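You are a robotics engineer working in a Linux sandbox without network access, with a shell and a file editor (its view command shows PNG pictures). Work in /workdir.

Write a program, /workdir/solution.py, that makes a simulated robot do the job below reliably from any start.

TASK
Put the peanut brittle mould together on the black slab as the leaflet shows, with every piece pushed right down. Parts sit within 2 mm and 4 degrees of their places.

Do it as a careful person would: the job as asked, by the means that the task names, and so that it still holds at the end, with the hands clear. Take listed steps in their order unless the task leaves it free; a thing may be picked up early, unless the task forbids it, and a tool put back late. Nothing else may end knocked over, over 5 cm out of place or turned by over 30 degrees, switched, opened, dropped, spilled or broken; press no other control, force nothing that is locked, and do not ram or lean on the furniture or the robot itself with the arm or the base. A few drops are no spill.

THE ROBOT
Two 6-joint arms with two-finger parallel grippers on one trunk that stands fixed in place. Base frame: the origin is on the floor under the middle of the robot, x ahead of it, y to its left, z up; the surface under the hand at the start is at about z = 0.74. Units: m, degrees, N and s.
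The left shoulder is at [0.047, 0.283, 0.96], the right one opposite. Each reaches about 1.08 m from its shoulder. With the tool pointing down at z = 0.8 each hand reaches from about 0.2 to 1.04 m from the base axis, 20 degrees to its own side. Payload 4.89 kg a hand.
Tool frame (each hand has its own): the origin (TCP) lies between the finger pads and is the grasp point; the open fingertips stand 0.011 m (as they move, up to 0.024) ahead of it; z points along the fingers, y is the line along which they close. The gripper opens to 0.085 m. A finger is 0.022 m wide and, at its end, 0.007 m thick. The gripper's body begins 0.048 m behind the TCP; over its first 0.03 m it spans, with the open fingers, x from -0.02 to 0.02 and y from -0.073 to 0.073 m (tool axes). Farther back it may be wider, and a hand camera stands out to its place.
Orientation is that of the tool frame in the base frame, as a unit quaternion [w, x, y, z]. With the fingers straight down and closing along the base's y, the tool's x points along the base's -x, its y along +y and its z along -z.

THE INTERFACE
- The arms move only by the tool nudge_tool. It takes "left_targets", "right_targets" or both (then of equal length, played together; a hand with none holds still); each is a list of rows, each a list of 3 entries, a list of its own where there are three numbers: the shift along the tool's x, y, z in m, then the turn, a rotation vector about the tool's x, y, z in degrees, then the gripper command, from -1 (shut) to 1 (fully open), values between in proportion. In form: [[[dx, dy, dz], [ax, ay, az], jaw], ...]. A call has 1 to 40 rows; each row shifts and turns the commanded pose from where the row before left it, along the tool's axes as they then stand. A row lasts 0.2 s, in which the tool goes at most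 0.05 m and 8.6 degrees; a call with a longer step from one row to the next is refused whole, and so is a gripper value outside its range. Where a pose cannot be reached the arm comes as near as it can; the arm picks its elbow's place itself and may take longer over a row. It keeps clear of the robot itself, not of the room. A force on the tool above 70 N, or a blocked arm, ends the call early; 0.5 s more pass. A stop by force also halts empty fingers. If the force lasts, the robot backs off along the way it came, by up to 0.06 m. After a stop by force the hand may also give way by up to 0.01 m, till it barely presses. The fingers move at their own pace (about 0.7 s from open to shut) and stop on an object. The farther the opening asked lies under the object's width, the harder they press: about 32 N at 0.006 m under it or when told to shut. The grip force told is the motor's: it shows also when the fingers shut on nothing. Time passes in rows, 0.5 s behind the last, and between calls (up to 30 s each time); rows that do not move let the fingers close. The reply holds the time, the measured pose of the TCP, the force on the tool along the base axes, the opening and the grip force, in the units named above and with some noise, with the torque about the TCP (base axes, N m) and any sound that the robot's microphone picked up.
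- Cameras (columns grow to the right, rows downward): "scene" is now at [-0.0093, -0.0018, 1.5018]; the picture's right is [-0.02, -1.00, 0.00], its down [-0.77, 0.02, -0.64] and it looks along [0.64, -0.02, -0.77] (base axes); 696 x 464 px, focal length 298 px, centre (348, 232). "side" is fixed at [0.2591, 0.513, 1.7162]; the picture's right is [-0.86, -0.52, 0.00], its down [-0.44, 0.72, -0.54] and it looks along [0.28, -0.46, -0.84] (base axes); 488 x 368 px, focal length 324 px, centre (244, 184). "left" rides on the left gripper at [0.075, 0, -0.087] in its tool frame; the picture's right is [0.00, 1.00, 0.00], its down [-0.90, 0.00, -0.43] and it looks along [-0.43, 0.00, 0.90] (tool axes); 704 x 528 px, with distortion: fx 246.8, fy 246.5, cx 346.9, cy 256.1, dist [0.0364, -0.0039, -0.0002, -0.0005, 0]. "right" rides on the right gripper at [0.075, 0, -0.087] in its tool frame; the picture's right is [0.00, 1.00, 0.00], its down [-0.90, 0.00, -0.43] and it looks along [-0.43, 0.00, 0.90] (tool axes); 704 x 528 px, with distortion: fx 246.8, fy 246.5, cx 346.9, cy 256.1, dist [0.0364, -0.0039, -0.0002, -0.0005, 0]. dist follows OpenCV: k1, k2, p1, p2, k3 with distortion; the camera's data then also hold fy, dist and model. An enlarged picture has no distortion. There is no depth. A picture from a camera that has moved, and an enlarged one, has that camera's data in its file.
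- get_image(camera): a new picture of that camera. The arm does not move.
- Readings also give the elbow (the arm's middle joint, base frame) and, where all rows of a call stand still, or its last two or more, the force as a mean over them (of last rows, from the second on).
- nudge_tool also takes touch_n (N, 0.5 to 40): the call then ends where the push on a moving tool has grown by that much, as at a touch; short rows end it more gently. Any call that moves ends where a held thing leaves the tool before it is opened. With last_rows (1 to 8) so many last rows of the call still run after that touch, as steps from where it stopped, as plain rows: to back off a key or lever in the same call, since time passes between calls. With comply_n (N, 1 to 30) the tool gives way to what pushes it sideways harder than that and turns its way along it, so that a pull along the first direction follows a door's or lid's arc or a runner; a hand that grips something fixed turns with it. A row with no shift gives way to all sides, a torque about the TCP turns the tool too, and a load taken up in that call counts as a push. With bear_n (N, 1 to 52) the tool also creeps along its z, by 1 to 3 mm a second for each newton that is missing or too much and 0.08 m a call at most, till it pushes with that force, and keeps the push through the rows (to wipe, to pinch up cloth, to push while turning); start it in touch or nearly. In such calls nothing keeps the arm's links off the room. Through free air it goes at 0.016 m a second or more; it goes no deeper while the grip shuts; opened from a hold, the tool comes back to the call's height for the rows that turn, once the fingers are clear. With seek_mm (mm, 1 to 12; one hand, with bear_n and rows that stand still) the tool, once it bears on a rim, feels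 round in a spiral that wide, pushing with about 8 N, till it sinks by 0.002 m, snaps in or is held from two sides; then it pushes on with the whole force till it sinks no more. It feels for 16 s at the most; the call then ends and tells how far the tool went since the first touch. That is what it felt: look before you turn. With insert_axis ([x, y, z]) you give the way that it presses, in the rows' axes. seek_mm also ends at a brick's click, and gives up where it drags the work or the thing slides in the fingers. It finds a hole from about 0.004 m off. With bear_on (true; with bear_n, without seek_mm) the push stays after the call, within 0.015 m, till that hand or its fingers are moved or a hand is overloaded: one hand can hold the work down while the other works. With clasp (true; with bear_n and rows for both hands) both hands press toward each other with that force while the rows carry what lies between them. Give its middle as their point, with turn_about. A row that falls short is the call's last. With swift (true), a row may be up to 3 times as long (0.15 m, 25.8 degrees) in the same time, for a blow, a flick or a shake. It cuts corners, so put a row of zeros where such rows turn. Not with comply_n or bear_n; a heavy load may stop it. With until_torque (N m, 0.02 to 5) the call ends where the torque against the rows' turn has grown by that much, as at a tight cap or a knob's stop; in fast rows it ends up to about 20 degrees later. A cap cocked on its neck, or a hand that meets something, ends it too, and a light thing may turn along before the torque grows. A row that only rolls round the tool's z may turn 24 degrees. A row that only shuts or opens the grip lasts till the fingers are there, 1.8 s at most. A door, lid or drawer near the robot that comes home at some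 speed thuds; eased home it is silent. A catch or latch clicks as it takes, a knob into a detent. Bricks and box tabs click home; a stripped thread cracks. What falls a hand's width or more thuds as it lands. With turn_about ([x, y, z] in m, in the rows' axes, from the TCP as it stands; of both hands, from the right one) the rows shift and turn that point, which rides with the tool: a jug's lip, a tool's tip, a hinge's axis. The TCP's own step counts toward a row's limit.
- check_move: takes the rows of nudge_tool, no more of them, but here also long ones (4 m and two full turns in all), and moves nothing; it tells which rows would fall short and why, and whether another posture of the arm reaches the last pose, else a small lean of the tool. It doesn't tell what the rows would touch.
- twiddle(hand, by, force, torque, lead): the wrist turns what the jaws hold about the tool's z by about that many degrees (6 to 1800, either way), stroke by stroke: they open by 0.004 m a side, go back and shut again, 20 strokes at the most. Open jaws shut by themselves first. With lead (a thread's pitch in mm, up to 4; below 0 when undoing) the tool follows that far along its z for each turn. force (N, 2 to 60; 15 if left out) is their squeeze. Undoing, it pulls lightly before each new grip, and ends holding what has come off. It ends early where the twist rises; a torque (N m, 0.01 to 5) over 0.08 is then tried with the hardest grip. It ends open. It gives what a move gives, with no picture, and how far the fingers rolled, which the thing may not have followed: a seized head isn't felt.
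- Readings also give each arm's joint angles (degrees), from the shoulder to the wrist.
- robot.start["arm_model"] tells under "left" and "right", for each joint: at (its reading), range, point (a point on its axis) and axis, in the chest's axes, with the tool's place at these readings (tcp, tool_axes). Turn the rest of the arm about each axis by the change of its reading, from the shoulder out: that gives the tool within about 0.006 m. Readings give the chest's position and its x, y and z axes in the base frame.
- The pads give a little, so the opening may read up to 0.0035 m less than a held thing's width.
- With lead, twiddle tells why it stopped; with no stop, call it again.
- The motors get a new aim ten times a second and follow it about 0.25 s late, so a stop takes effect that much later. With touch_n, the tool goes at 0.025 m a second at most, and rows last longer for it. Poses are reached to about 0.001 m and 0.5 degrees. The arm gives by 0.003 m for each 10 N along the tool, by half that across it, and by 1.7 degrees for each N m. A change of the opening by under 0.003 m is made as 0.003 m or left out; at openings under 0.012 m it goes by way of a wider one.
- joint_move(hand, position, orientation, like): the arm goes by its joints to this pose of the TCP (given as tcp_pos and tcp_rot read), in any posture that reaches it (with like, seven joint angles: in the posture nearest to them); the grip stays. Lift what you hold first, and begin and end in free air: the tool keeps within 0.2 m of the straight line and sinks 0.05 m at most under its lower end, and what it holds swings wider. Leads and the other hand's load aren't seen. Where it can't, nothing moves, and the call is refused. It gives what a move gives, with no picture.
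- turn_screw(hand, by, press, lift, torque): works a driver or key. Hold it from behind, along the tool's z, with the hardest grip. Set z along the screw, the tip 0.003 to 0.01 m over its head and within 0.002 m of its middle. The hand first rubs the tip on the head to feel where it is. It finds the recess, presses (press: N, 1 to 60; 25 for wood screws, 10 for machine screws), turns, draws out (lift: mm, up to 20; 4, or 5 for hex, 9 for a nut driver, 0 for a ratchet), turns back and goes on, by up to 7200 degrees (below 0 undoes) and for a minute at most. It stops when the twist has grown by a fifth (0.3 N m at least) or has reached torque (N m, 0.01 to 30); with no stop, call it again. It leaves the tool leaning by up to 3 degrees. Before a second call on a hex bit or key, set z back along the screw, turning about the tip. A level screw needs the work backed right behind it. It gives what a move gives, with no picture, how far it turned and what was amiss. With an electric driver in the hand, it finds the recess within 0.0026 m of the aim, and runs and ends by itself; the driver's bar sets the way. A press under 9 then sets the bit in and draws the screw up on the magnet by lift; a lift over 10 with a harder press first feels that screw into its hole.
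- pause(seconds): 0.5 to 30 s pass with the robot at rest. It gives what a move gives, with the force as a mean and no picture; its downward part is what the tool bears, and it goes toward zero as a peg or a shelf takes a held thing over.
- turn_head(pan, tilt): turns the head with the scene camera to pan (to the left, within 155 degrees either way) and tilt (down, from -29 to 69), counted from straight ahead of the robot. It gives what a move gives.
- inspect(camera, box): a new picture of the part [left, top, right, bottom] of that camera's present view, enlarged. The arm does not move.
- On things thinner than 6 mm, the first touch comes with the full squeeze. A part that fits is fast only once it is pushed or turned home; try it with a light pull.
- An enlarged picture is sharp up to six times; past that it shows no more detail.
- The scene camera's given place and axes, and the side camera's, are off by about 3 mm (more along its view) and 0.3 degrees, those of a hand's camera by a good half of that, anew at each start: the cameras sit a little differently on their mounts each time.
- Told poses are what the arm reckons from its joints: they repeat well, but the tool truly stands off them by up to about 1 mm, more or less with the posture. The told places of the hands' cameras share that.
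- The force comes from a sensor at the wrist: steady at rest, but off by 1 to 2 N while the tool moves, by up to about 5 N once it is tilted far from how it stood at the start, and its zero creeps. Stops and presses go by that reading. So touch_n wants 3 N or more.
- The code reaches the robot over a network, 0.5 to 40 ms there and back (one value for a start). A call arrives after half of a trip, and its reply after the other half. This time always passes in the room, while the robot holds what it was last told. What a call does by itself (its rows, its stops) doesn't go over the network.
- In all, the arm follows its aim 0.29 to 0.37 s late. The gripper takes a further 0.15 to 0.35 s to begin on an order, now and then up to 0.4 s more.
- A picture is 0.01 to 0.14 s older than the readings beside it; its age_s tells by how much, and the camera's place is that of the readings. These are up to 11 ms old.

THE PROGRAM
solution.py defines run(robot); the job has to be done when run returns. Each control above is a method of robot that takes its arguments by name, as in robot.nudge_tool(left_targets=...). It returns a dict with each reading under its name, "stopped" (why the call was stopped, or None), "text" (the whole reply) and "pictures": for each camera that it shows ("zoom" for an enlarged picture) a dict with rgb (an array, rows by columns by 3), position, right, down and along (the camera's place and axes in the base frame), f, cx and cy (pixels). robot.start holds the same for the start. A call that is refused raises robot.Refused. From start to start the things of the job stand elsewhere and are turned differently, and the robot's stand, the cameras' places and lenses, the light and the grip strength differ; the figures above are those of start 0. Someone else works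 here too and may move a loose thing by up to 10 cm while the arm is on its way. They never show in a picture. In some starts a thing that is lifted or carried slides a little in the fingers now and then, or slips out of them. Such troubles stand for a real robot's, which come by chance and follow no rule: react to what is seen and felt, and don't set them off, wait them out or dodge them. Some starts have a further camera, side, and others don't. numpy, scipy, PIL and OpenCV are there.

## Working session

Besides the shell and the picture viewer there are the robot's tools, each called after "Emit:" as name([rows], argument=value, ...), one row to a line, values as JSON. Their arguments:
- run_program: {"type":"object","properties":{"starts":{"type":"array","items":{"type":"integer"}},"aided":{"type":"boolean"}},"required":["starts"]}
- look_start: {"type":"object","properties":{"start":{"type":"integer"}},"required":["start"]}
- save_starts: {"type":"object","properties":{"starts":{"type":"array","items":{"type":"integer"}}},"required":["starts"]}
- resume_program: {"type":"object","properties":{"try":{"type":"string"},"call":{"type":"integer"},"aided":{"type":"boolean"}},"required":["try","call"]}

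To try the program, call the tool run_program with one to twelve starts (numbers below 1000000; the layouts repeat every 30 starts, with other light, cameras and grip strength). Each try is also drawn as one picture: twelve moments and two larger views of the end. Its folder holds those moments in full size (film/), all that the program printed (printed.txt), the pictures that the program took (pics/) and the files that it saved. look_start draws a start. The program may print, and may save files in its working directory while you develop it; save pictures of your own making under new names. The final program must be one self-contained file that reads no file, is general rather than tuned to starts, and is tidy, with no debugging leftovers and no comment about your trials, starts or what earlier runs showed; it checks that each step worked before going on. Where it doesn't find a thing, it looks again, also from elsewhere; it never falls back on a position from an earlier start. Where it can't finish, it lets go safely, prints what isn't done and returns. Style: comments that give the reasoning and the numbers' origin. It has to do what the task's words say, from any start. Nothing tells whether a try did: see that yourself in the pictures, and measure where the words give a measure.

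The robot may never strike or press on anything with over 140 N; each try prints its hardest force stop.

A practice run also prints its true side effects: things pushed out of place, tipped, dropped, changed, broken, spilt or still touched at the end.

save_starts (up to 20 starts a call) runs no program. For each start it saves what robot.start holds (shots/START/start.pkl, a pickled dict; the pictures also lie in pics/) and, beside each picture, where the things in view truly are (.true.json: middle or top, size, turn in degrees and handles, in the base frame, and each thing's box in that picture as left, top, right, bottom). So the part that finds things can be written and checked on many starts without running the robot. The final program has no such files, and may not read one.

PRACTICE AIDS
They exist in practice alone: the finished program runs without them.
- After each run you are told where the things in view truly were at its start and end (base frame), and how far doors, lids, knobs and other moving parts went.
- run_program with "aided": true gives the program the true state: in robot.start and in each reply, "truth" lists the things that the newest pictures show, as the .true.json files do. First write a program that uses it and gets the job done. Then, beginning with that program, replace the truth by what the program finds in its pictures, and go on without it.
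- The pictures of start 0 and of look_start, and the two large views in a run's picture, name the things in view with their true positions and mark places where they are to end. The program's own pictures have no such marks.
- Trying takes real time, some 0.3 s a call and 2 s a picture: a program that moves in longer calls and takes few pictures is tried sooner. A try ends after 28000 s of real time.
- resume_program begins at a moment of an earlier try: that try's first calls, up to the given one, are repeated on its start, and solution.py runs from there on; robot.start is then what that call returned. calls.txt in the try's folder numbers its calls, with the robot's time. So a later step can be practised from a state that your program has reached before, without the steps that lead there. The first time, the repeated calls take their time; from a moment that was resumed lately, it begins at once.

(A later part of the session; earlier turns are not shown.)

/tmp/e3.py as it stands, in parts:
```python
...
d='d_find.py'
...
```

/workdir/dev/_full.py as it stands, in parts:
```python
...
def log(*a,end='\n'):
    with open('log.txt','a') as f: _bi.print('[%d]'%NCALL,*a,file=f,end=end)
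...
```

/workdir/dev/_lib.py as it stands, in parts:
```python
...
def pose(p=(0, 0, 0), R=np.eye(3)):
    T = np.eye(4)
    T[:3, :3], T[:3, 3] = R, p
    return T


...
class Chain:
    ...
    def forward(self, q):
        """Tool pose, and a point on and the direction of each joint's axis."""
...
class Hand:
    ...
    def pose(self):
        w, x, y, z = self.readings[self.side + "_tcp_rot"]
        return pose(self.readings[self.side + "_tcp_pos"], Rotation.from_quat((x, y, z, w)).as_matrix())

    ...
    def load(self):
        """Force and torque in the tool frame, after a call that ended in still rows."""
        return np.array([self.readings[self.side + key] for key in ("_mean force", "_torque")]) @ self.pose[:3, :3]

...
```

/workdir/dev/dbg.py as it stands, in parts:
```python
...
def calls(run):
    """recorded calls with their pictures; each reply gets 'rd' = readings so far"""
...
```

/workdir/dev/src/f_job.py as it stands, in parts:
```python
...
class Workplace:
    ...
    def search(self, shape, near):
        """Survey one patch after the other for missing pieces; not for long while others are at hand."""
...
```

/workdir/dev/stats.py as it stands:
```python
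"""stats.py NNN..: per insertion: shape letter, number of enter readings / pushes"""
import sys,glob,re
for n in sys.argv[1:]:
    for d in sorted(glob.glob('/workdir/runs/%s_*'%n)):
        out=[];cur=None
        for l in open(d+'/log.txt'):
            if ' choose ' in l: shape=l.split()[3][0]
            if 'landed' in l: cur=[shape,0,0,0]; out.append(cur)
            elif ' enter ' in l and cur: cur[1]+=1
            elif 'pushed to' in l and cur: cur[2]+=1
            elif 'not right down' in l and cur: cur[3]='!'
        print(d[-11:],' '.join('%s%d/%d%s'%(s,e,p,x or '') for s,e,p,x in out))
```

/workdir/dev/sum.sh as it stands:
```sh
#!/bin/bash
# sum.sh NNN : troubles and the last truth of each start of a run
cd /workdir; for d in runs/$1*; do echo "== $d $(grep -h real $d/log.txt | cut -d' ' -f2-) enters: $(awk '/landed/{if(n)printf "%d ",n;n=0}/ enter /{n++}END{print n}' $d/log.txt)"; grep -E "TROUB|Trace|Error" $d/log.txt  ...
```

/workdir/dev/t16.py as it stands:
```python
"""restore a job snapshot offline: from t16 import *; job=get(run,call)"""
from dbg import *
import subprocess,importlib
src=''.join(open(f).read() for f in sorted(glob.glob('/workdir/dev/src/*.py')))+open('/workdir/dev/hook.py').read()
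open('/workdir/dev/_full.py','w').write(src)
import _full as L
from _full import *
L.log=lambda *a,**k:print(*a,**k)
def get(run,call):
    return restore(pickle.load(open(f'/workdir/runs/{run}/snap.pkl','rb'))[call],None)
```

```bash
cd /workdir; dev/sum.sh 056; python3 dev/stats.py 056 | tail -30
```

```text
== runs/056_start71 real 2730 cpu 35 sim 1334.9 enters: 1 1 2 1 2 2 1 5 1 1 8
TRUE [0.655, 0.1] r0(-0 1 0 t0) r1(0 0 0 t0) e2(0 1 0 t0) e3(-1 1 0 t1) l4(-0 1 0 t0) l5(0 1 0 t0) s6(-0 1 0 t0) s7(-0 1 0 t1) s8(-0 1 0 t1) s9(-0 1 0 t1) s10(-0 1 0 t0)
== runs/056_start72 real 2293 cpu 31 sim 1172.0 enters: 1 1 1 1 2 2 1 1 1 1 1
TRUE [0.64, 0.132] r0(-0 0 0 t0) r1(0 1 0 t0) e2(0 1 0 t2) e3(-1 0 0 t0) l4(-0 1 0 t2) l5(-1 -0 0 t2) s6(-0 1 0 t0) s7(-0 1 0 t0) s8(-1 1 0 t1) s9(-1 1 0 t0) s10(-1 1 0 t1)
== runs/056_start73 real 2778 cpu 35 sim 1272.1 enters: 1 1 1 1 2 2 1 1 1 1 1
TRUE [0.581, 0.025] r0(1 0 0 t0) r1(0 -0 0 t0) e2(1 1 0 t0) e3(-0 0 0 t2) l4(0 0 0 t2) l5(1 -0 0 t1) s6(1 0 0 t0) s7(1 0 0 t0) s8(-0 -0 0 t0) s9(0 -0 0 t0) s10(0 -0 0 t0)
== runs/056_start74 real 2129 cpu 36 sim 1207.8 enters: 1 1 1 1 2 2 1 1 1 1 1
TRUE [0.646, 0.082] r0(-0 1 0 t0) r1(0 0 0 t180) e2(0 1 0 t0) e3(-1 1 0 t1) l4(-0 1 0 t0) l5(-0 1 0 t1) s6(0 1 0 t0) s7(-0 1 0 t0) s8(-0 1 0 t0) s9(-1 1 0 t1) s10(-0 1 0 t0)
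== runs/056_start75 real 2242 cpu 37 sim 1181.4 enters: 1 1 1 1 1 2 1 1 1 1 1
[381] TROUBLE a short divider slipped out of the fingers
TRUE [0.574, -0.019] r0(-0 0 0 t0) r1(-1 -0 0 t0) e2(-1 0 0 t0) e3(-1 1 0 t2) l4(-1 -0 0 t0) l5(-0 -0 0 t1) s6(-1 1 0 t0) s7(-1 1 0 t0) s8(-1 1 0 t0) s9(-1 0 0 t1) s10(-1 0 0 t0)
== runs/056_start76 real 2352 cpu 37 sim 1166.3 enters: 1 1 1 1 2 2 1 1 1 1 1
TRUE [0.651, 0.134] r0(-0 0 0 t0) r1(-1 1 0 t0) e2(-1 0 0 t2) e3(-1 1 0 t0) l4(-1 1 0 t1) l5(-1 1 0 t1) s6(-1 1 0 t0) s7(-1 0 0 t0) s8(-1 1 0 t0) s9(-1 1 0 t0) s10(-1 1 0 t1)
== runs/056_start77 real 2818 cpu 46 sim 1434.3 enters: 1 1 1 1 2 2 1 1 1 1 1
[373] TROUBLE a short divider slipped out of the fingers
TRUE [0.553, 0.138] r0(1 0 0 t0) r1(0 -0 0 t0) e2(0 -0 0 t0) e3(-0 0 0 t1) l4(-0 0 0 t1) l5(0 -0 0 t0) s6(-0 1 0 t0) s7(-0 0 0 t0) s8(-0 1 0 t0) s9(0 1 0 t0) s10(0 0 0 t1)
== runs/056_start78 real 2107 cpu 38 sim 1179.4 enters: 1 1 1 1 2 2 1 2 1 1 1
[53] TROUBLE the rail is not where it was
TRUE [0.626, 0.126] r0(-0 1 0 t0) r1(-1 1 0 t180) e2(-0 0 0 t1) e3(-1 -0 0 t0) l4(-0 0 0 t0) l5(-1 -0 0 t2) s6(-0 1 0 t1) s7(-0 0 0 t0) s8(0 -0 0 t0) s9(-1 -0 0 t0) s10(-1 -0 0 t0)
== runs/056_start79 real 2510 cpu 39 sim 1312.5 enters: 1 1 1 1 2 2 1 1 1 1 1
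[384] TROUBLE a short divider slipped out of the fingers
TRUE [0.649, 0.041] r0(-0 1 0 t0) r1(-1 0 0 t0) e2(-0 0 0 t0) e3(-1 1 0 t2) l4(-1 0 0 t0) l5(-0 -0 0 t1) s6(-1 -0 0 t0) s7(-0 0 0 t0) s8(-1 -0 0 t0) s9(-1 0 0 t0) s10(-1 1 0 t0)
== runs/056_start90 real 2867 cpu 56 sim 1462.8 enters: 2 1 1 1 2 2 1 1 1 1 1
[31] TROUBLE a rail slipped out of the fingers
[76] TROUBLE a rail slipped out of the fingers
TRUE [0.606, 0.045] r0(-1 0 0 t0) r1(-1 -0 0 t0) e2(-1 0 0 t1) e3(-1 1 0 t0) l4(-1 0 0 t1) l5(-1 0 0 t0) s6(-1 -0 0 t0) s7(-1 0 0 t0) s8(-1 0 0 t1) s9(-1 1 0 t0) s10(-1 0 0 t1)
== runs/056_start91 real 2274 cpu 41 sim 1270.9 enters: 1 1 1 1 2 2 1 1 1 1 1
[151] TROUBLE a end wall slipped out of the fingers
[166] TROUBLE the fingers met something on their way down
TRUE [0.563, 0.096] r0(0 0 0 t0) r1(-0 -0 0 t0) e2(0 -0 0 t0) e3(-0 0 0 t1) l4(-0 0 0 t0) l5(0 -0 0 t0) s6(-0 0 0 t0) s7(-0 1 0 t0) s8(0 -0 0 t0) s9(0 0 0 t0) s10(0 1 0 t0)
== runs/056_start92 real 2142 cpu 34 sim 1160.6 enters: 1 1 1 1 2 2 1 1 1 1 1
TRUE [0.61, 0.121] r0(0 1 0 t0) r1(-0 1 0 t0) e2(0 1 0 t0) e3(-1 1 0 t2) l4(-0 1 0 t0) l5(0 1 0 t1) s6(-0 1 0 t0) s7(-0 1 0 t0) s8(-0 1 0 t1) s9(-0 1 0 t1) s10(-0 1 0 t0)
056_start71 r1/1 r1/1 e2/1 e1/1 l2/1 l2/1 s1/1 s5/1 s1/1 s1/1 s8/1
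056_start72 r1/1 r1/1 e1/1 e1/1 l2/1 l2/1 s1/1 s1/1 s1/1 s1/1 s1/1
056_start73 r1/1 r1/1 e1/1 e1/1 l2/1 l2/2 s1/1 s1/1 s1/1 s1/1 s1/1
056_start74 r1/1 r1/1 e1/1 e1/1 l2/1 l2/1 s1/1 s1/1 s1/1 s1/1 s1/1
056_start75 r1/1 r1/1 e1/1 e1/1 l1/1 l2/1 s1/1 s1/3 s1/1 s1/1 s1/1
056_start76 r1/1 r1/1 e1/3 e1/1 l2/1 l2/1 s1/1 s1/1 s1/1 s1/1 s1/1
056_start77 r1/1 r1/1 e1/3 e1/1 l2/1 l2/1 s1/1 s1/1 s1/1 s1/1 s1/1
056_start78 r1/1 r1/1 e1/1 e1/1 l2/1 l2/3 s1/1 s2/1 s1/1 s1/1 s1/1
056_start79 r1/1 r1/1 e1/3 e1/3 l2/1 l2/1 s1/1 s1/1 s1/1 s1/1 s1/1
056_start90 r2/1 r1/1 e1/1 e1/1 l2/1 l2/1 s1/1 s1/1 s1/1 s1/1 s1/1
056_start91 r1/1 r1/1 e1/1 e1/1 l2/1 l2/1 s1/1 s1/1 s1/1 s1/1 s1/1
056_start92 r1/1 r1/1 e1/1 e1/3 l2/1 l2/1 s1/1 s1/1 s1/1 s1/1 s1/1
```

```bash
cd /workdir; sed -n 15,75p runs/056_start78/log.txt | cut -c1-190 | grep -v -E "enter|pushed|pressed"; grep -l t180 runs/05[0-6]*/log.txt
```

```text
[23] board rail board    [647.6 443.3 745. ] yaw  -79.45 pitch -0.00 roll   0.00 [0.78 0.8 ]
[23]    found rail          [597.6 580.7 761.1] yaw  150.75 pitch -2.76 roll -178.35 11.5
[23]    found rail          [644.3 461.1 764. ] yaw   10.49 pitch  0.08 roll   0.08 9.6
[23]    found long divider  [653.3 413.6 763.1] yaw   10.47 pitch  0.01 roll  -1.05 9.1
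[23]    found long divider  [661.6 370.4 763.1] yaw   10.57 pitch  0.15 roll  -0.25 9.0
[23] choose left rail          [644.3 461.1 764. ] yaw   10.49 pitch  0.08 roll   0.08 cost 3.7 hold [ 0.  0. 19.] [ 0.  0. -1.] 0.036 False
[25]    measure [25] rail          [644.5 460.9 764.1] yaw   10.58 pitch -0.04 roll  -0.03 moved [ 0.2 -0.2  0.1] [0.69 0.55 0.95]
[27]    measure [27] rail          [644.6 460.5 764. ] yaw   10.57 pitch  0.10 roll  -0.03 moved [ 0.  -0.4 -0.1] [0.73 0.56 0.95]
[30]    shut 0.0199 [-0.0003  0.0003  0.0187]
[31]    weight [ 0.1 -0.2  1.7]
[33]    line up: arm [ 0.67  0.26 -0.32] [ 0.   -0.04 -0.07] met 0.89
[33]       in hand [0.77 0.46 0.4 ] [-0.   -0.09 -0.06] [0.78 0.63]
[36]    landed [  7.1  -0.  -21. ] [ 0.13 -0.11 -0.16] true [20, 48] 
[49] mould [0.9  0.88] r(0.2 0.0|0.72)
[49]    TRUE [0.625, 0.125] r0(-1 -0 0 t0)
[49] choose left rail          [597.6 580.7 761.1] yaw  150.75 pitch -2.76 roll -178.35 cost 4.9 hold [  0.   0. -19.] [0. 0. 1.] 0.036 False
[51]    measure [51] rail          [597.6 580.1 760.8] yaw  150.80 pitch -2.52 roll -178.18 moved [-0.2 -0.6  0.3] [0.75 0.53 0.95]
[53]    measure [53] rail          [597.2 581.4 760.3] yaw  151.40 pitch -2.20 roll -178.14 moved [1.  1.  0.4] [0.   0.02 0.  ]
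[53] TROUBLE the rail is not where it was
[62]    found rail          [609.3 643.  751.7] yaw  159.59 pitch  0.03 roll -92.04 11.3
[62] choose left rail          [609.3 643.  751.7] yaw  159.59 pitch  0.03 roll -92.04 cost 10.3 hold [ 46. -14.   0.] [0. 1. 0.] 0.044 False
[64]    measure [64] rail          [609.  642.8 750.6] yaw  159.56 pitch -0.13 roll -92.01 moved [0.2 1.1 0.4] [0.89 0.57 0.95]
[66]    measure [66] rail          [609.3 642.7 750.2] yaw  159.61 pitch -0.26 roll -92.01 moved [-0.2  0.3 -0. ] [0.88 0.56 0.95]
[67]       STOP t 140.1 stopped in row 1 (left hand): the arm was blocked (forearm on something outside); the commanded pose is now th
[69]    shut 0.0281 [-0.0456  0.0016  0.0148]
[70]    weight [-0.4  0.3  1.9]
[70] hand over left [-0. -1. -0.] 0.046 yaws 0 0
[73]    measure [73] rail          [495.8 130.4 840.9] yaw -179.62 pitch  0.37 roll -45.20 moved [ 0.2 -1.6 -1. ] [0.71 0.6  0.94]
[75]    measure [75] rail          [496.1 130.1 840.8] yaw -179.70 pitch  0.28 roll -45.22 moved [-0.3  0.3  0.2] [0.75 0.53 0.93]
[78]    shut 0.0199 [ 0.0006 -0.0002  0.0184]
[83]    line up: arm [-0.21 -0.52  0.08] [-0.02  0.02  0.08] met 0.92
[83]       in hand [-0.83 -0.29  0.05] [-0.    0.19  0.21] [0.8  0.57]
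[86]    landed [  6.6  -0.1 -19.5] [-0.39  0.    0.07] true [20, 48] 
[99] mould [0.85 0.86] r(0.3 0.0|0.71) r(0.3 0.0|0.79)
[99] choose right end wall      [ 623.7 -271.5  764.1] yaw    0.06 pitch  0.02 roll  -0.08 cost 4.4 hold [ 0.  0. 19.] [ 0.  0. -1.] 0.026 False
[101]    measure [101] end wall      [ 624.2 -272.1  763.3] yaw    0.07 pitch  0.14 roll  -0.06 moved [ 0.6 -0.7 -0.7] [0.69 0.59 0.95]
[103]    measure [103] end wall      [ 624.6 -272.2  763.3] yaw    0.13 pitch  0.10 roll  -0.05 moved [ 0.4 -0.  -0. ] [0.68 0.48 0.95]
[106]    shut 0.0101 [0.0003 0.0001 0.02  ]
[107]    weight [ 1.3 -0.4  1. ]
[109]    line up: arm [ 0.89 -1.41 -0.3 ] [-0.01  0.13 -0.05] met 0.72
[109]       in hand [ 0.29 -0.42  1.  ] [ 0.   -0.1   0.06] [0.8 0.5]
[112]    landed [ -0.3   6.5 -28.5] [-0.36 -0.23  0.29] true [28, 56] 
[131]    hold 0 right [134] sank 0.0 [  1.7  -0.6 -44.4] 2
[141]    hold 1 right [144] sank 0.1 [  3.1  -1.5 -44.5] 2
[152] mould [0.83 0.85] r(1.1 0.0|0.69) r(0.6 0.0|0.79) e(0.7 0.0|0.75)
[152]    TRUE [0.625, 0.126] r0(1 0 0 t0) r1(0 -1 0 t180) e2(1 1 0 t0)
[152] choose right end wall      [ 608.  -388.4  759.1] yaw   94.71 pitch  5.12 roll  -0.55 cost 5.6 hold [ 0.  0. 19.] [ 0.  0. -1.] 0.026 False
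[154]    measure [154] end wall      [ 608.6 -389.3  757.8] yaw   94.73 pitch  4.56 roll  -0.56 moved [-1.1 -0.5 -1.2] [0.8  0.53 0.95]
[156]    measure [156] end wall      [ 608.5 -389.3  758.4] yaw   94.79 pitch  4.60 roll  -0.57 moved [0.  0.1 0.6] [0.78 0.52 0.95]
runs/051_start44/log.txt
runs/052_start32/log.txt
runs/053_start32/log.txt
runs/053_start34/log.txt
runs/053_start44/log.txt
runs/055_start64/log.txt
runs/056_start74/log.txt
runs/056_start78/log.txt
```

View /workdir/runs/056_start78/film.png

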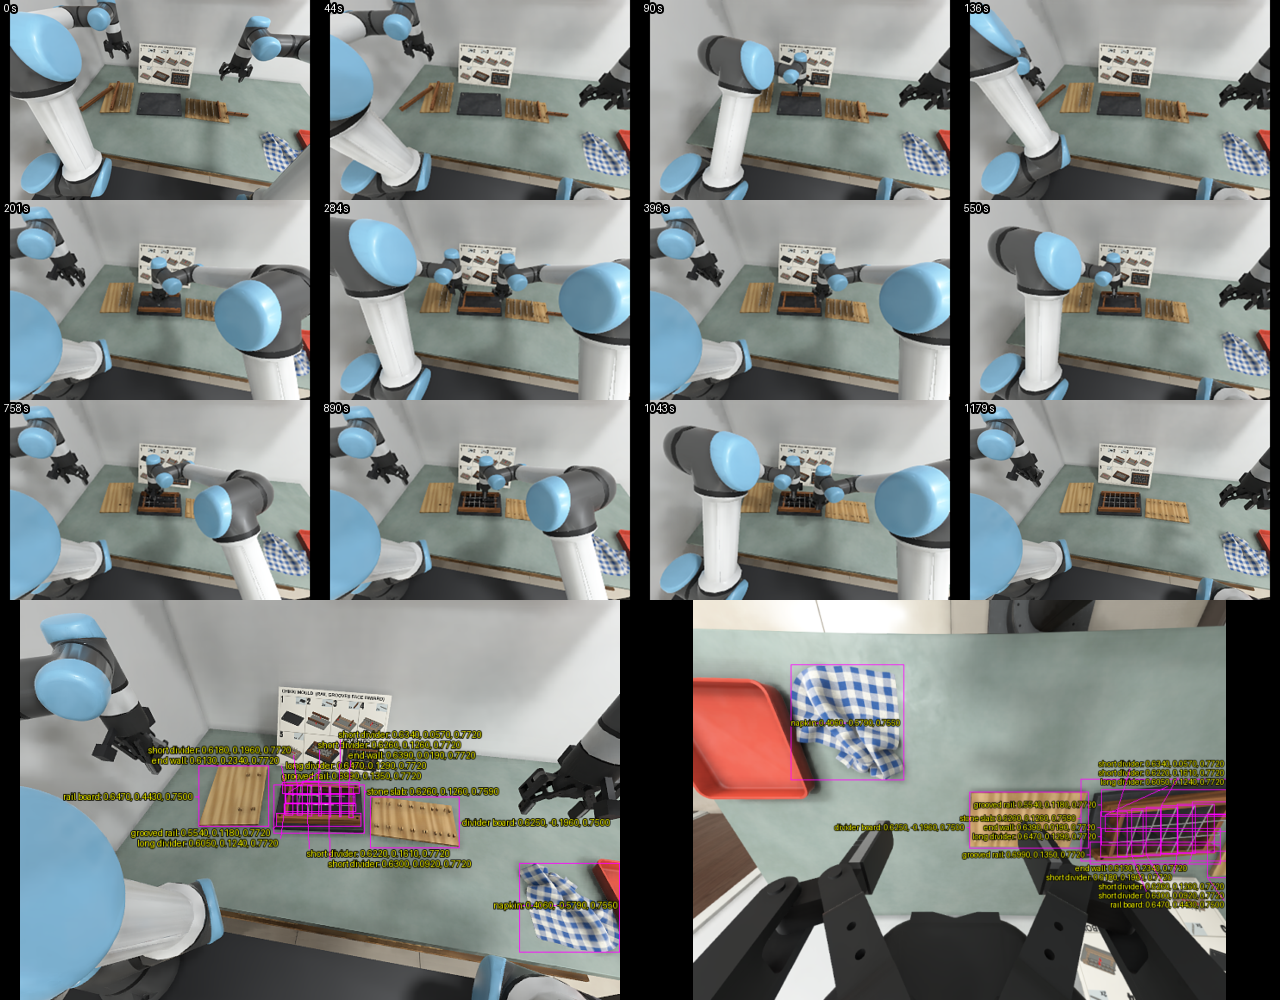

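```bash
cd /workdir; grep -H "STOP" runs/0[45]*/log.txt | grep -v "passed its limit" | cut -c1-200; grep -h room runs/056*/log.txt; cat dev/hook.py
```

```text
runs/041_start10/log.txt:[340]       STOP t 752.8 stopped in row 5 (right hand): the held thing left the tool; the commanded pose is now the measured one
runs/041_start10/log.txt:[386]       STOP t 848.9 stopped in row 6 (right hand): the held thing left the tool; the commanded pose is now the measured one
runs/041_start12/log.txt:[243]       STOP t 551.4 stopped in row 6 (left hand): the held thing left the tool; the commanded pose is now the measured one
runs/041_start12/log.txt:[371]       STOP t 830.7 stopped in row 16 (right hand): the held thing left the tool; the commanded pose is now the measured one
runs/041_start15/log.txt:[82]       STOP t 178.8 stopped in row 8 (right hand): the held thing left the tool; the commanded pose is now the measured one
runs/041_start16/log.txt:[81]       STOP t 175.7 stopped in row 7 (left hand): the held thing left the tool; the commanded pose is now the measured one
runs/041_start8/log.txt:[304]       STOP t 687.4 stopped in row 6 (right hand): the held thing left the tool; the commanded pose is now the measured one
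runs/041_start8/log.txt:[379]       STOP t 853.5 stopped in row 7 (right hand): the held thing left the tool; the commanded pose is now the measured one
runs/043_start30/log.txt:[474]       STOP t 1095.7 stopped in row 4 (left hand): the held thing left the tool; the commanded pose is now the measured one
runs/043_start30/log.txt:[518]       STOP t 1188.4 stopped in row 4 (left hand): the held thing left the tool; the commanded pose is now the measured one
runs/043_start33/log.txt:[31]       STOP t 63.6 stopped in row 7 (left hand): the held thing left the tool; the commanded pose is now the measured one
runs/043_start36/log.txt:[97]       STOP t 201.1 stopped in row 6 (left hand): the held thing left the tool; the commanded pose is now the measured one
runs/043_start37/log.txt:[218]       STOP t 473.9 stopped in row 5 (right hand): the held thing left the tool; the commanded pose is now the measured one
runs/043_start37/log.txt:[506]       STOP t 1094.0 stopped in row 1 (left hand): the held thing left the tool; the commanded pose is now the measured one
runs/044_start33/log.txt:[20]       STOP t 997.0 stopped in row 1 (right hand): the held thing left the tool; the commanded pose is now the measured one
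runs/044_start33/log.txt:[32]       STOP t 1019.3 stopped in row 1 (right hand): the held thing left the tool; the commanded pose is now the measured one
runs/044_start33/log.txt:[44]       STOP t 1040.8 stopped in row 3 (right hand): the held thing left the tool; the commanded pose is now the measured one
runs/045_start33/log.txt:[24]       STOP t 1004.6 stopped in row 6 (right hand): the held thing left the tool; the commanded pose is now the measured one
runs/045_start33/log.txt:[62]       STOP t 1072.0 stopped in row 5 (right hand): the held thing left the tool; the commanded pose is now the measured one
runs/045_start33/log.txt:[88]       STOP t 1114.4 stopped in row 1 (right hand): the held thing left the tool; the commanded pose is now the measured one
runs/047_start33/log.txt:[26]       STOP t 1003.9 stopped in row 3 (right hand): the held thing left the tool; the commanded pose is now the measured one
runs/049_start33/log.txt:[10]       STOP t 983.1 stopped in row 4 (right hand): the held thing left the tool; the commanded pose is now the measured one
runs/049_start33/log.txt:[26]       STOP t 1026.2 stopped in row 1 (right hand): the held thing left the tool; the commanded pose is now the measured one
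runs/049_start33/log.txt:[69]       STOP t 1141.8 stopped in row 17 (left hand): the held thing left the tool; the commanded pose is now the measured one
runs/053_start36/log.txt:[351]       STOP t 814.7 stopped in row 7 (right hand): the held thing left the tool; the commanded pose is now the measured one
runs/054_start30/log.txt:[75]       STOP t 178.3 stopped in row 7 (right hand): the held thing left the tool; the commanded pose is now the measured one
runs/055_start60/log.txt:[31]       STOP t 64.2 stopped in row 6 (left hand): the held thing left the tool; the commanded pose is now the measured one
runs/055_start60/log.txt:[267]       STOP t 603.9 stopped in row 8 (left hand): the held thing left the tool; the commanded pose is now the measured one
runs/055_start61/log.txt:[343]       STOP t 781.4 stopped in row 8 (right hand): the held thing left the tool; the commanded pose is now the measured one
runs/055_start63/log.txt:[332]       STOP t 743.8 stopped in row 7 (left hand): the held thing left the tool; the commanded pose is now the measured one
runs/055_start65/log.txt:[258]       STOP t 583.2 stopped in row 6 (left hand): the held thing left the tool; the commanded pose is now the measured one
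runs/055_start65/log.txt:[349]       STOP t 770.2 stopped in row 8 (right hand): the held thing left the tool; the commanded pose is now the measured one
runs/055_start66/log.txt:[139]       STOP t 314.8 stopped in row 7 (right hand): the held thing left the tool; the commanded pose is now the measured one
runs/055_start66/log.txt:[412]       STOP t 910.7 stopped in row 10 (right hand): the held thing left the tool; the commanded pose is now the measured one
runs/055_start69/log.txt:[32]       STOP t 72.8 stopped in row 4 (left hand): the held thing left the tool; the commanded pose is now the measured one
runs/055_start71/log.txt:[132]       STOP t 319.0 stopped in row 5 (right hand): the held thing left the tool; the commanded pose is now the measured one
runs/055_start71/log.txt:[252]       STOP t 608.2 stopped in row 6 (right hand): the held thing left the tool; the commanded pose is now the measured one
runs/056_start75/log.txt:[381]       STOP t 846.5 stopped in row 8 (right hand): the held thing left the tool; the commanded pose is now the measured one
runs/056_start77/log.txt:[373]       STOP t 849.8 stopped in row 9 (right hand): the held thing left the tool; the commanded pose is now the measured one
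runs/056_start78/log.txt:[67]       STOP t 140.1 stopped in row 1 (left hand): the arm was blocked (forearm on something outside); the commanded pose is now th
runs/056_start79/log.txt:[384]       STOP t 862.9 stopped in row 7 (right hand): the held thing left the tool; the commanded pose is now the measured one
runs/056_start90/log.txt:[31]       STOP t 70.2 stopped in row 7 (left hand): the held thing left the tool; the commanded pose is now the measured one
runs/056_start90/log.txt:[76]       STOP t 165.2 stopped in row 6 (left hand): the held thing left the tool; the commanded pose is now the measured one
runs/056_start91/log.txt:[151]       STOP t 339.2 stopped in row 9 (right hand): the held thing left the tool; the commanded pose is now the measured one
[7] room 0.175 0.58
[7] room 0.187 0.596
[7] room 0.187 0.606
[7] room 0.231 0.598
[7] room 0.203 0.598
[7] room 0.175 0.596
[7] room 0.223 0.592
[7] room 0.201 0.606
[7] room 0.223 0.588
[7] room 0.221 0.584
[7] room 0.213 0.584
[7] room 0.217 0.608


# ---- development hook: records every reply, logs to a file
import pickle as _pk, time as _tm, builtins as _bi, traceback as _tb
_run=run
def log(*a,end='\n'):
    with open('log.txt','a') as f: _bi.print('[%d]'%NCALL,*a,file=f,end=end)
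def show(b):
    R=b.T[:3,:3]
    return '%-13s %s yaw %7.2f pitch %5.2f roll %6.2f'%(b.shape.name,(b.centre*1000).round(1),heading(R[:,0]),np.degrees(np.arcsin(R[2,0])),np.degrees(np.arctan2(R[2,1],R[2,2])))
_K=[]
def state(job):
    d=lambda b:(b.shape.name,b.T.copy())
    return dict(slab=d(job.slab),boards=[d(b) for b in job.boards.values()],leaflet=job.leaflet,loose=[d(b) for b in job.loose],seated={SEATS.index(k):d(b) for k,b in job.seated.items()},room=job.room,
        hands={h.side:dict(correction=h.correction,y_limit=h.chain.y_limit,opening=h.opening,held=h.held and d(h.held),grip=h.grip,pose=h.pose) for h in job.hands})
def keep(tag,views,job):
    _K.append(dict(tag=tag,call=NCALL,views=[(v._n,v.T.copy(),v._hid,v._cast) for v in views],state=state(job)))
_vi=View.__init__
def _vinit(s,picture,correction=np.eye(4),hidden_by=(),cast=1.0):
    _vi(s,picture,correction,hidden_by,cast); s._n=NCALL; s._hid=list(hidden_by); s._cast=cast
View.__init__=_vinit
class _Rec:
    def __init__(s,r): s._r=r; s.start=r.start; s.Refused=r.Refused; s.calls=[('start',{},s._strip(r.start))]; s.t=0
    def _strip(s,d):
        d=dict(d); d['pictures']={k:{a:b for a,b in v.items() if a!='rgb'} for k,v in d.get('pictures',{}).items()}; return d
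    def __getattr__(s,n):
        def f(**k):
            snapshot(); r=getattr(s._r,n)(**k); s.calls.append((n,k,s._strip(r))); s.t=r.get('time_s',s.t)
            global NCALL; NCALL=len(s.calls)-1
            if r.get('stopped') and 'as much as was asked' not in r['stopped']: log('      STOP t',s.t,r['stopped'][:110])
            return r
        return f
NCALL=0
def run(robot):
    rec=_Rec(robot); t=_tm.time(); c=_tm.process_time()
    try: _run(rec)
    except Exception: log(_tb.format_exc()); raise
    finally:
        _pk.dump(rec.calls,open('calls.pkl','wb')); _pk.dump(_K,open('keep.pkl','wb')); _pk.dump(_SNAP,open('snap.pkl','wb')); log('real',round(_tm.time()-t),'cpu',round(_tm.process_time()-c),'sim',rec.t)

# ---- snapshots of the job, one before each call, for resuming
import io as _io
_NAMED=lambda:{**{('shape',s.name):s for s in (RAIL,WALL,LONG,SHORT,SLAB,RAIL_BOARD,DIVIDER_BOARD)},**{('seat',i):s for i,s in enumerate(SEATS)}}
_JOB=[];_SNAP={}
_wi=Workplace.__init__
def _winit(s,robot): _wi(s,robot); _JOB[:]=[s]
Workplace.__init__=_winit
def snapshot():
    if not _JOB: return
    j=_JOB[0]; ids={id(v):k for k,v in _NAMED().items()}
    class P(_pk.Pickler):
        def persistent_id(s,o):
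            if id(o) in ids: return ids[id(o)]
            if o is j.robot: return ('robot',)
            if isinstance(o,type) and o.__name__ in('Body','Hand','Chain','Job','Workplace'): return ('class',o.__name__)
            if isinstance(o,np.ndarray) and o.ndim==3 and o.dtype==np.uint8: return ('rgb',o.shape)
    f=_io.BytesIO(); P(f).dump(j); _SNAP[NCALL]=f.getvalue()
def restore(data,robot):
    named=_NAMED()
    class U(_pk.Unpickler):
        def persistent_load(s,k): return robot if k[0]=='robot' else globals()[k[1]] if k[0]=='class' else np.zeros(k[1],np.uint8) if k[0]=='rgb' else named[k]
    j=U(_io.BytesIO(data)).load(); _JOB[:]=[j]
    for h in j.hands:
        if not hasattr(h.chain,'y_limit'): h.chain.y_limit=h.y_limit+0.008
    return j

# ---- truth after each look at the mould (aided runs)
_cm=Workplace.check_mould
def _check(s,views):
    out=_cm(s,views); T=s.robot.calls[-1][2].get('truth')
    slab=[t for t in T or [] if t['name']=='stone slab']
    if slab:
        F=inverse(pose(slab[0]['centre'],s.slab.T[:3,:3])); txt=[]
        for t in T:
            p=apply(F,t['centre'])
            if t['name'].split()[-1] in('rail','wall','divider') and abs(p[0])<.17 and abs(p[1])<.12:
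                seat=min((k for k in SEATS if k.shape.name in t['name']),key=lambda k:np.linalg.norm(k.T[:2,3]-p[:2]))
                d=(p[:2]-seat.T[:2,3])/MM
                txt.append((SEATS.index(seat),'%s%d(%.0f %.0f %.0f t%s)'%(seat.shape.name[0],SEATS.index(seat),*d,t['centre'][2]*1000-772,t['tilt'])))
        log('   TRUE',slab[0]['centre'][:2],*[x for _,x in sorted(txt)])
    return out
Workplace.check_mould=_check

# ---- true height of the held piece and of the neighbours that are off (aided runs)
def true_held(job,hand):
    T=job.robot.calls[-1][2].get('truth')
    if not T or not hand.held: return ''
    F=inverse(job.slab.T); t=min((t for t in T if t['name'].endswith(hand.held.shape.name)),key=lambda t:np.linalg.norm(np.array(t['centre'])-hand.pose[:3,3]),default=None)
    if t is None: return ''
    z=lambda t:[round(z*1000)-758 for z in t['foot_top_z']]
    return 'true %s %s'%(z(t),''.join('%s%d:%d '%(o['name'][0],o['tilt']%180,z(o)[1]) for o in T if o is not t and o['name'].split()[-1] in('rail','wall') and np.abs(apply(F,o['centre'])[:2]).max()<.12 and (z(o)[1]>29 or (o['name'][0]=='g' and 1<o['tilt']%180<179))))
```

```bash
cd /workdir/dev; cat > t35.py <<'E'
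from t16 import *
np.set_printoptions(suppress=True,linewidth=170,precision=1)
run='056_start78'
c=pickle.load(open(f'/workdir/runs/{run}/calls.pkl','rb'))
for n in range(63,71):
    job=get(run,n); h=job.left
    T,P,A=h.chain.forward(h.joints); edge=h.chain.y_limit+.037
    print(n,c[n][0],{k:v for k,v in c[n][1].items() if 'targets' not in k},'edge',round(edge*1e3),'tcp',h.pose[:3,3]*1e3,'z',h.pose[:3,2].round(2).tolist(),'q',h.joints,'F',h.readings['left_wrist_force'])
    print('    to edge',(edge-P[:,1])*1e3, 'axes y',A[:,1].round(2).tolist(), 'elbow',h.readings['left_elbow'])
print(c[67][2]['text'][:900]); print(c[67][1]); print(P*1e3)
E
python3 t35.py; ls /workdir/runs/056_start78/film
```

```text
63 nudge_tool {} edge 733 tcp [564.6 654.  886.1] z [0.01, 0.04, -1.0] q [-38.2  17.1 110.8 129.6  91.4 -58.5] F [0.0, -0.9, 0.8]
    to edge [312.6 421.  240.8  49.5 149.4  83.8] axes y [0.0, 0.79, 0.79, -0.79, 0.62, -0.04] elbow [0.1629, 0.492, 1.3661]
64 inspect {'camera': 'left', 'box': [309, 92, 409, 388]} edge 733 tcp [564.6 654.  886.1] z [0.01, 0.04, -1.0] q [-38.2  17.1 110.8 129.6  91.4 -58.5] F [0.0, -0.9, 0.8]
    to edge [312.6 421.  240.8  49.5 149.4  83.8] axes y [0.0, 0.79, 0.79, -0.79, 0.62, -0.04] elbow [0.1629, 0.492, 1.3661]
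65 nudge_tool {} edge 733 tcp [565.2 656.6 802.4] z [0.02, 0.03, -1.0] q [-38.7  25.8 114.6 142.1  90.7 -59.5] F [-0.5, -0.5, 1.0]
    to edge [312.6 420.3 202.4  46.1 145.3  80. ] axes y [0.0, 0.78, 0.78, -0.78, 0.62, -0.03] elbow [0.2089, 0.5301, 1.3431]
66 inspect {'camera': 'left', 'box': [277, 52, 414, 469]} edge 733 tcp [565.2 656.6 802.4] z [0.02, 0.03, -1.0] q [-38.7  25.8 114.6 142.1  90.7 -59.5] F [-0.5, -0.5, 1.0]
    to edge [312.6 420.3 202.4  46.1 145.3  80. ] axes y [0.0, 0.78, 0.78, -0.78, 0.62, -0.03] elbow [0.2089, 0.5301, 1.3431]
67 nudge_tool {'touch_n': 5} edge 733 tcp [566.2 657.1 800.4] z [0.01, 0.02, -1.0] q [-38.7  26.2 114.1 141.6  90.5 -59.2] F [-0.6, -0.4, 0.4]
    to edge [312.6 420.3 200.8  44.1 143.3  78.7] axes y [0.0, 0.78, 0.78, -0.78, 0.62, -0.02] elbow [0.21, 0.532, 1.341]
68 nudge_tool {'touch_n': 4} edge 733 tcp [566.2 657.6 763.9] z [0.01, 0.02, -1.0] q [-38.8  30.5 114.9 146.6  90.5 -59.2] F [-0.1, -0.5, 1.0]
    to edge [312.6 420.1 182.9  43.3 142.4  77.8] axes y [0.0, 0.78, 0.78, -0.78, 0.63, -0.02] elbow [0.232, 0.5502, 1.3259]
69 nudge_tool {} edge 733 tcp [565.9 656.9 765. ] z [0.01, 0.02, -1.0] q [-38.8  30.4 114.8 146.2  90.5 -59.2] F [-0.5, -1.1, 0.3]
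    to edge [312.6 420.1 183.3  43.  142.1  77.7] axes y [0.0, 0.78, 0.78, -0.78, 0.63, -0.02] elbow [0.2321, 0.5489, 1.3269]
70 nudge_tool {} edge 733 tcp [565.6 655.6 827.1] z [0.01, 0.02, -1.0] q [-38.7  23.2 113.  137.1  90.6 -59.2] F [-0.2, -0.4, -1.1]
    to edge [312.6 420.3 213.4  43.7 142.9  78.6] axes y [0.0, 0.78, 0.78, -0.78, 0.63, -0.02] elbow [0.1949, 0.5191, 1.351]
time_s: 140.1
left_tcp_pos: [0.5662, 0.6571, 0.8004]
left_tcp_rot: [0.004, 0.177, 0.984, 0.012]
left_wrist_force: [-0.6, -0.4, 0.4]
left_torque: [0.05, -0.11, -0.01]
left_finger_gap: 0.0449
left_grasp_force: 0.1
left_joint angles: [-38.7, 26.2, 0.0, 114.1, 141.6, 90.5, -59.2]
left_elbow: [0.21, 0.532, 1.341]
right_tcp_pos: [0.4198, -0.3739, 1.0705]
right_tcp_rot: [-0.002, 0.0, 1.0, 0.001]
right_wrist_force: [0.3, 0.1, -0.1]
right_torque: [-0.01, 0.06, 0.0]
right_finger_gap: 0.085
right_grasp_force: 0.0
right_joint angles: [-14.4, -20.9, 0.0, 117.4, 96.2, 90.0, -14.4]
right_elbow: [-0.0851, -0.376, 1.3571]
left joints allow a turn about the tool's z of: [110.0, -230.0]
the left forearm leant on something, up to 21 N
chest position: [-0.0001, 0.0001, 0.9598]
chest axes: [[1.0, 0.0, 0.0001], [0.0, 1.0, 0.0001], [-0.0001, -0.0001, 1.0]]
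head pan, tilt: [9.5, 48.1]
stops so far: 1
stopped in 
{'left_targets': [[[0.00013636214931339596, 0.002143421320770278, 0.006041934182398734], [1.9258814922555278, 0.09638618113638696, -0.47900952688173803], 0.0352941176470587]], 'touch_n': 5}
[[  60.   420.2  959.8]
 [ 146.3  312.5  959.8]
 [ 195.   519.3 1350.4]
 [ 406.8  689.1 1067.5]
 [ 486.2  589.9 1067.5]
 [ 564.8  654.2  969. ]]
00_0s.png
01_44s.png
02_90s.png
03_136s.png
04_201s.png
05_284s.png
06_396s.png
07_550s.png
08_758s.png
09_890s.png
10_1043s.png
11_1179s.png
```

```bash
cd /workdir; python3 - <<'E'
import glob,re,collections
D=collections.defaultdict(dict)
for f in sorted(glob.glob('runs/0[3-5]*/log.txt')):
    s=int(f.split('start')[1].split('/')[0]); t=open(f).read()
    m=re.search(r'room ([\d.]+) ([\d.]+)',t); y=re.search(r'slab slab +\[ *([\d.-]+) +([\d.-]+)',t)
    if m and y: D[s%30][s]=round(float(y.group(2))+1e3*float(m.group(2)))
for k in sorted(D): print(k,D[k])
E
grep -l -i "leant" runs/*/calls.txt runs/*/printed.txt 2>/dev/null | head; cat > dev/t36.py <<'E'
"""all replies that speak of leaning or blocked arms"""
import pickle,glob,re,sys
for f in sorted(glob.glob('/workdir/runs/0*/calls.pkl')):
    try: c=pickle.load(open(f,'rb'))
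    except Exception as e: continue
    for n,(name,k,r) in enumerate(c):
        t=r.get('text','')
        for l in t.split('\n'):
            if re.search('leant|blocked|brush|touched|bump',l): print(f.split('/')[3],n,l[:140],r.get('left_joint angles'),r.get('left_tcp_pos'))
E
python3 dev/t36.py | head -60
```

```text
0 {0: 629, 30: 630, 60: 630, 90: 629}
1 {1: 680, 31: 677, 61: 678, 91: 681}
2 {2: 730, 32: 729, 62: 728, 92: 729}
3 {3: 732, 33: 730, 63: 729}
4 {4: 577, 34: 579, 64: 579}
5 {5: 582, 35: 581, 65: 583}
6 {6: 678, 36: 679, 66: 678}
7 {7: 731, 37: 731, 67: 729}
8 {8: 680, 38: 679, 68: 680}
9 {9: 681, 69: 679}
10 {10: 682, 40: 680, 70: 680}
11 {11: 679, 71: 681}
12 {12: 732, 42: 729, 72: 728}
13 {13: 627, 73: 631}
14 {14: 682, 44: 680, 74: 678}
15 {15: 580, 75: 580}
16 {16: 731, 76: 730}
17 {17: 731, 77: 730}
18 {18: 731, 78: 733}
19 {19: 631, 79: 629}
005_start0 10 the left forearm leant on something, up to 53 N [-21.2, 13.0, 0.0, 81.8, 89.3, 83.3, -22.2] [0.6432, 0.4717, 1.0929]
005_start0 10 stopped in row 6 (left hand): the arm was blocked; the commanded pose is now the measured one [-21.2, 13.0, 0.0, 81.8, 89.3, 83.3, -22.2] [0.6432, 0.4717, 1.0929]
005_start0 12 the left forearm leant on something, up to 9 N [-1.2, 22.2, 0.0, 70.8, 84.8, 102.6, 0.6] [0.6784, 0.3516, 1.0852]
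005_start4 10 the left forearm leant on something, up to 54 N [-14.8, 14.4, 0.0, 80.1, 87.4, 81.7, -16.4] [0.6504, 0.4013, 1.0908]
005_start4 10 stopped in row 7 (left hand): the arm was blocked; the commanded pose is now the measured one [-14.8, 14.4, 0.0, 80.1, 87.4, 81.7, -16.4] [0.6504, 0.4013, 1.0908]
005_start4 12 the left forearm leant on something, up to 10 N [6.0, 24.1, 0.0, 67.6, 82.0, 101.9, 7.9] [0.6716, 0.2716, 1.0854]
012_start0 1 the left forearm leant on something, up to 49 N [-33.2, 0.2, 0.0, 129.5, 104.5, 66.2, -41.9] [0.4368, 0.3897, 0.8912]
012_start0 1 stopped in row 8 (left hand): the arm was blocked; the commanded pose is now the measured one [-33.2, 0.2, 0.0, 129.5, 104.5, 66.2, -41.9] [0.4368, 0.3897, 0.8912]
012_start0 5 the left forearm leant on something, up to 65 N [-32.0, 1.9, 0.0, 128.1, 103.6, 66.2, -40.9] [0.4417, 0.3855, 0.8901]
012_start0 5 stopped in row 2 (left hand): the arm was blocked (forearm on something outside); the commanded pose is now the measured one [-32.0, 1.9, 0.0, 128.1, 103.6, 66.2, -40.9] [0.4417, 0.3855, 0.8901]
013_start0 1 the left forearm leant on something, up to 61 N [-22.9, 16.2, 0.0, 106.0, 94.8, 55.3, -35.9] [0.5778, 0.3438, 0.9369]
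013_start0 1 stopped in row 10 (left hand): the arm was blocked; the commanded pose is now the measured one [-22.9, 16.2, 0.0, 106.0, 94.8, 55.3, -35.9] [0.5778, 0.3438, 0.9369]
056_start78 67 the left forearm leant on something, up to 21 N [-38.7, 26.2, 0.0, 114.1, 141.6, 90.5, -59.2] [0.5662, 0.6571, 0.8004]
056_start78 67 stopped in row 1 (left hand): the arm was blocked (forearm on something outside); the commanded pose is now the measured one [-38.7, 26.2, 0.0, 114.1, 141.6, 90.5, -59.2] [0.5662, 0.6571, 0.8004]
056_start78 68 the left forearm leant on something, up to 18 N [-38.8, 30.5, 0.0, 114.9, 146.6, 90.5, -59.2] [0.5662, 0.6576, 0.7639]
056_start78 69 the left forearm leant on something, up to 30 N [-38.8, 30.4, 0.0, 114.8, 146.2, 90.5, -59.2] [0.5659, 0.6569, 0.765]
056_start78 70 the left forearm leant on something, up to 40 N [-38.7, 23.2, 0.0, 113.0, 137.1, 90.6, -59.2] [0.5656, 0.6556, 0.8271]
056_start78 71 the left forearm leant on something, up to 26 N [-3.6, 13.2, 0.0, 138.5, 148.1, 45.2, -5.2] [0.4504, 0.1391, 0.8509]
```

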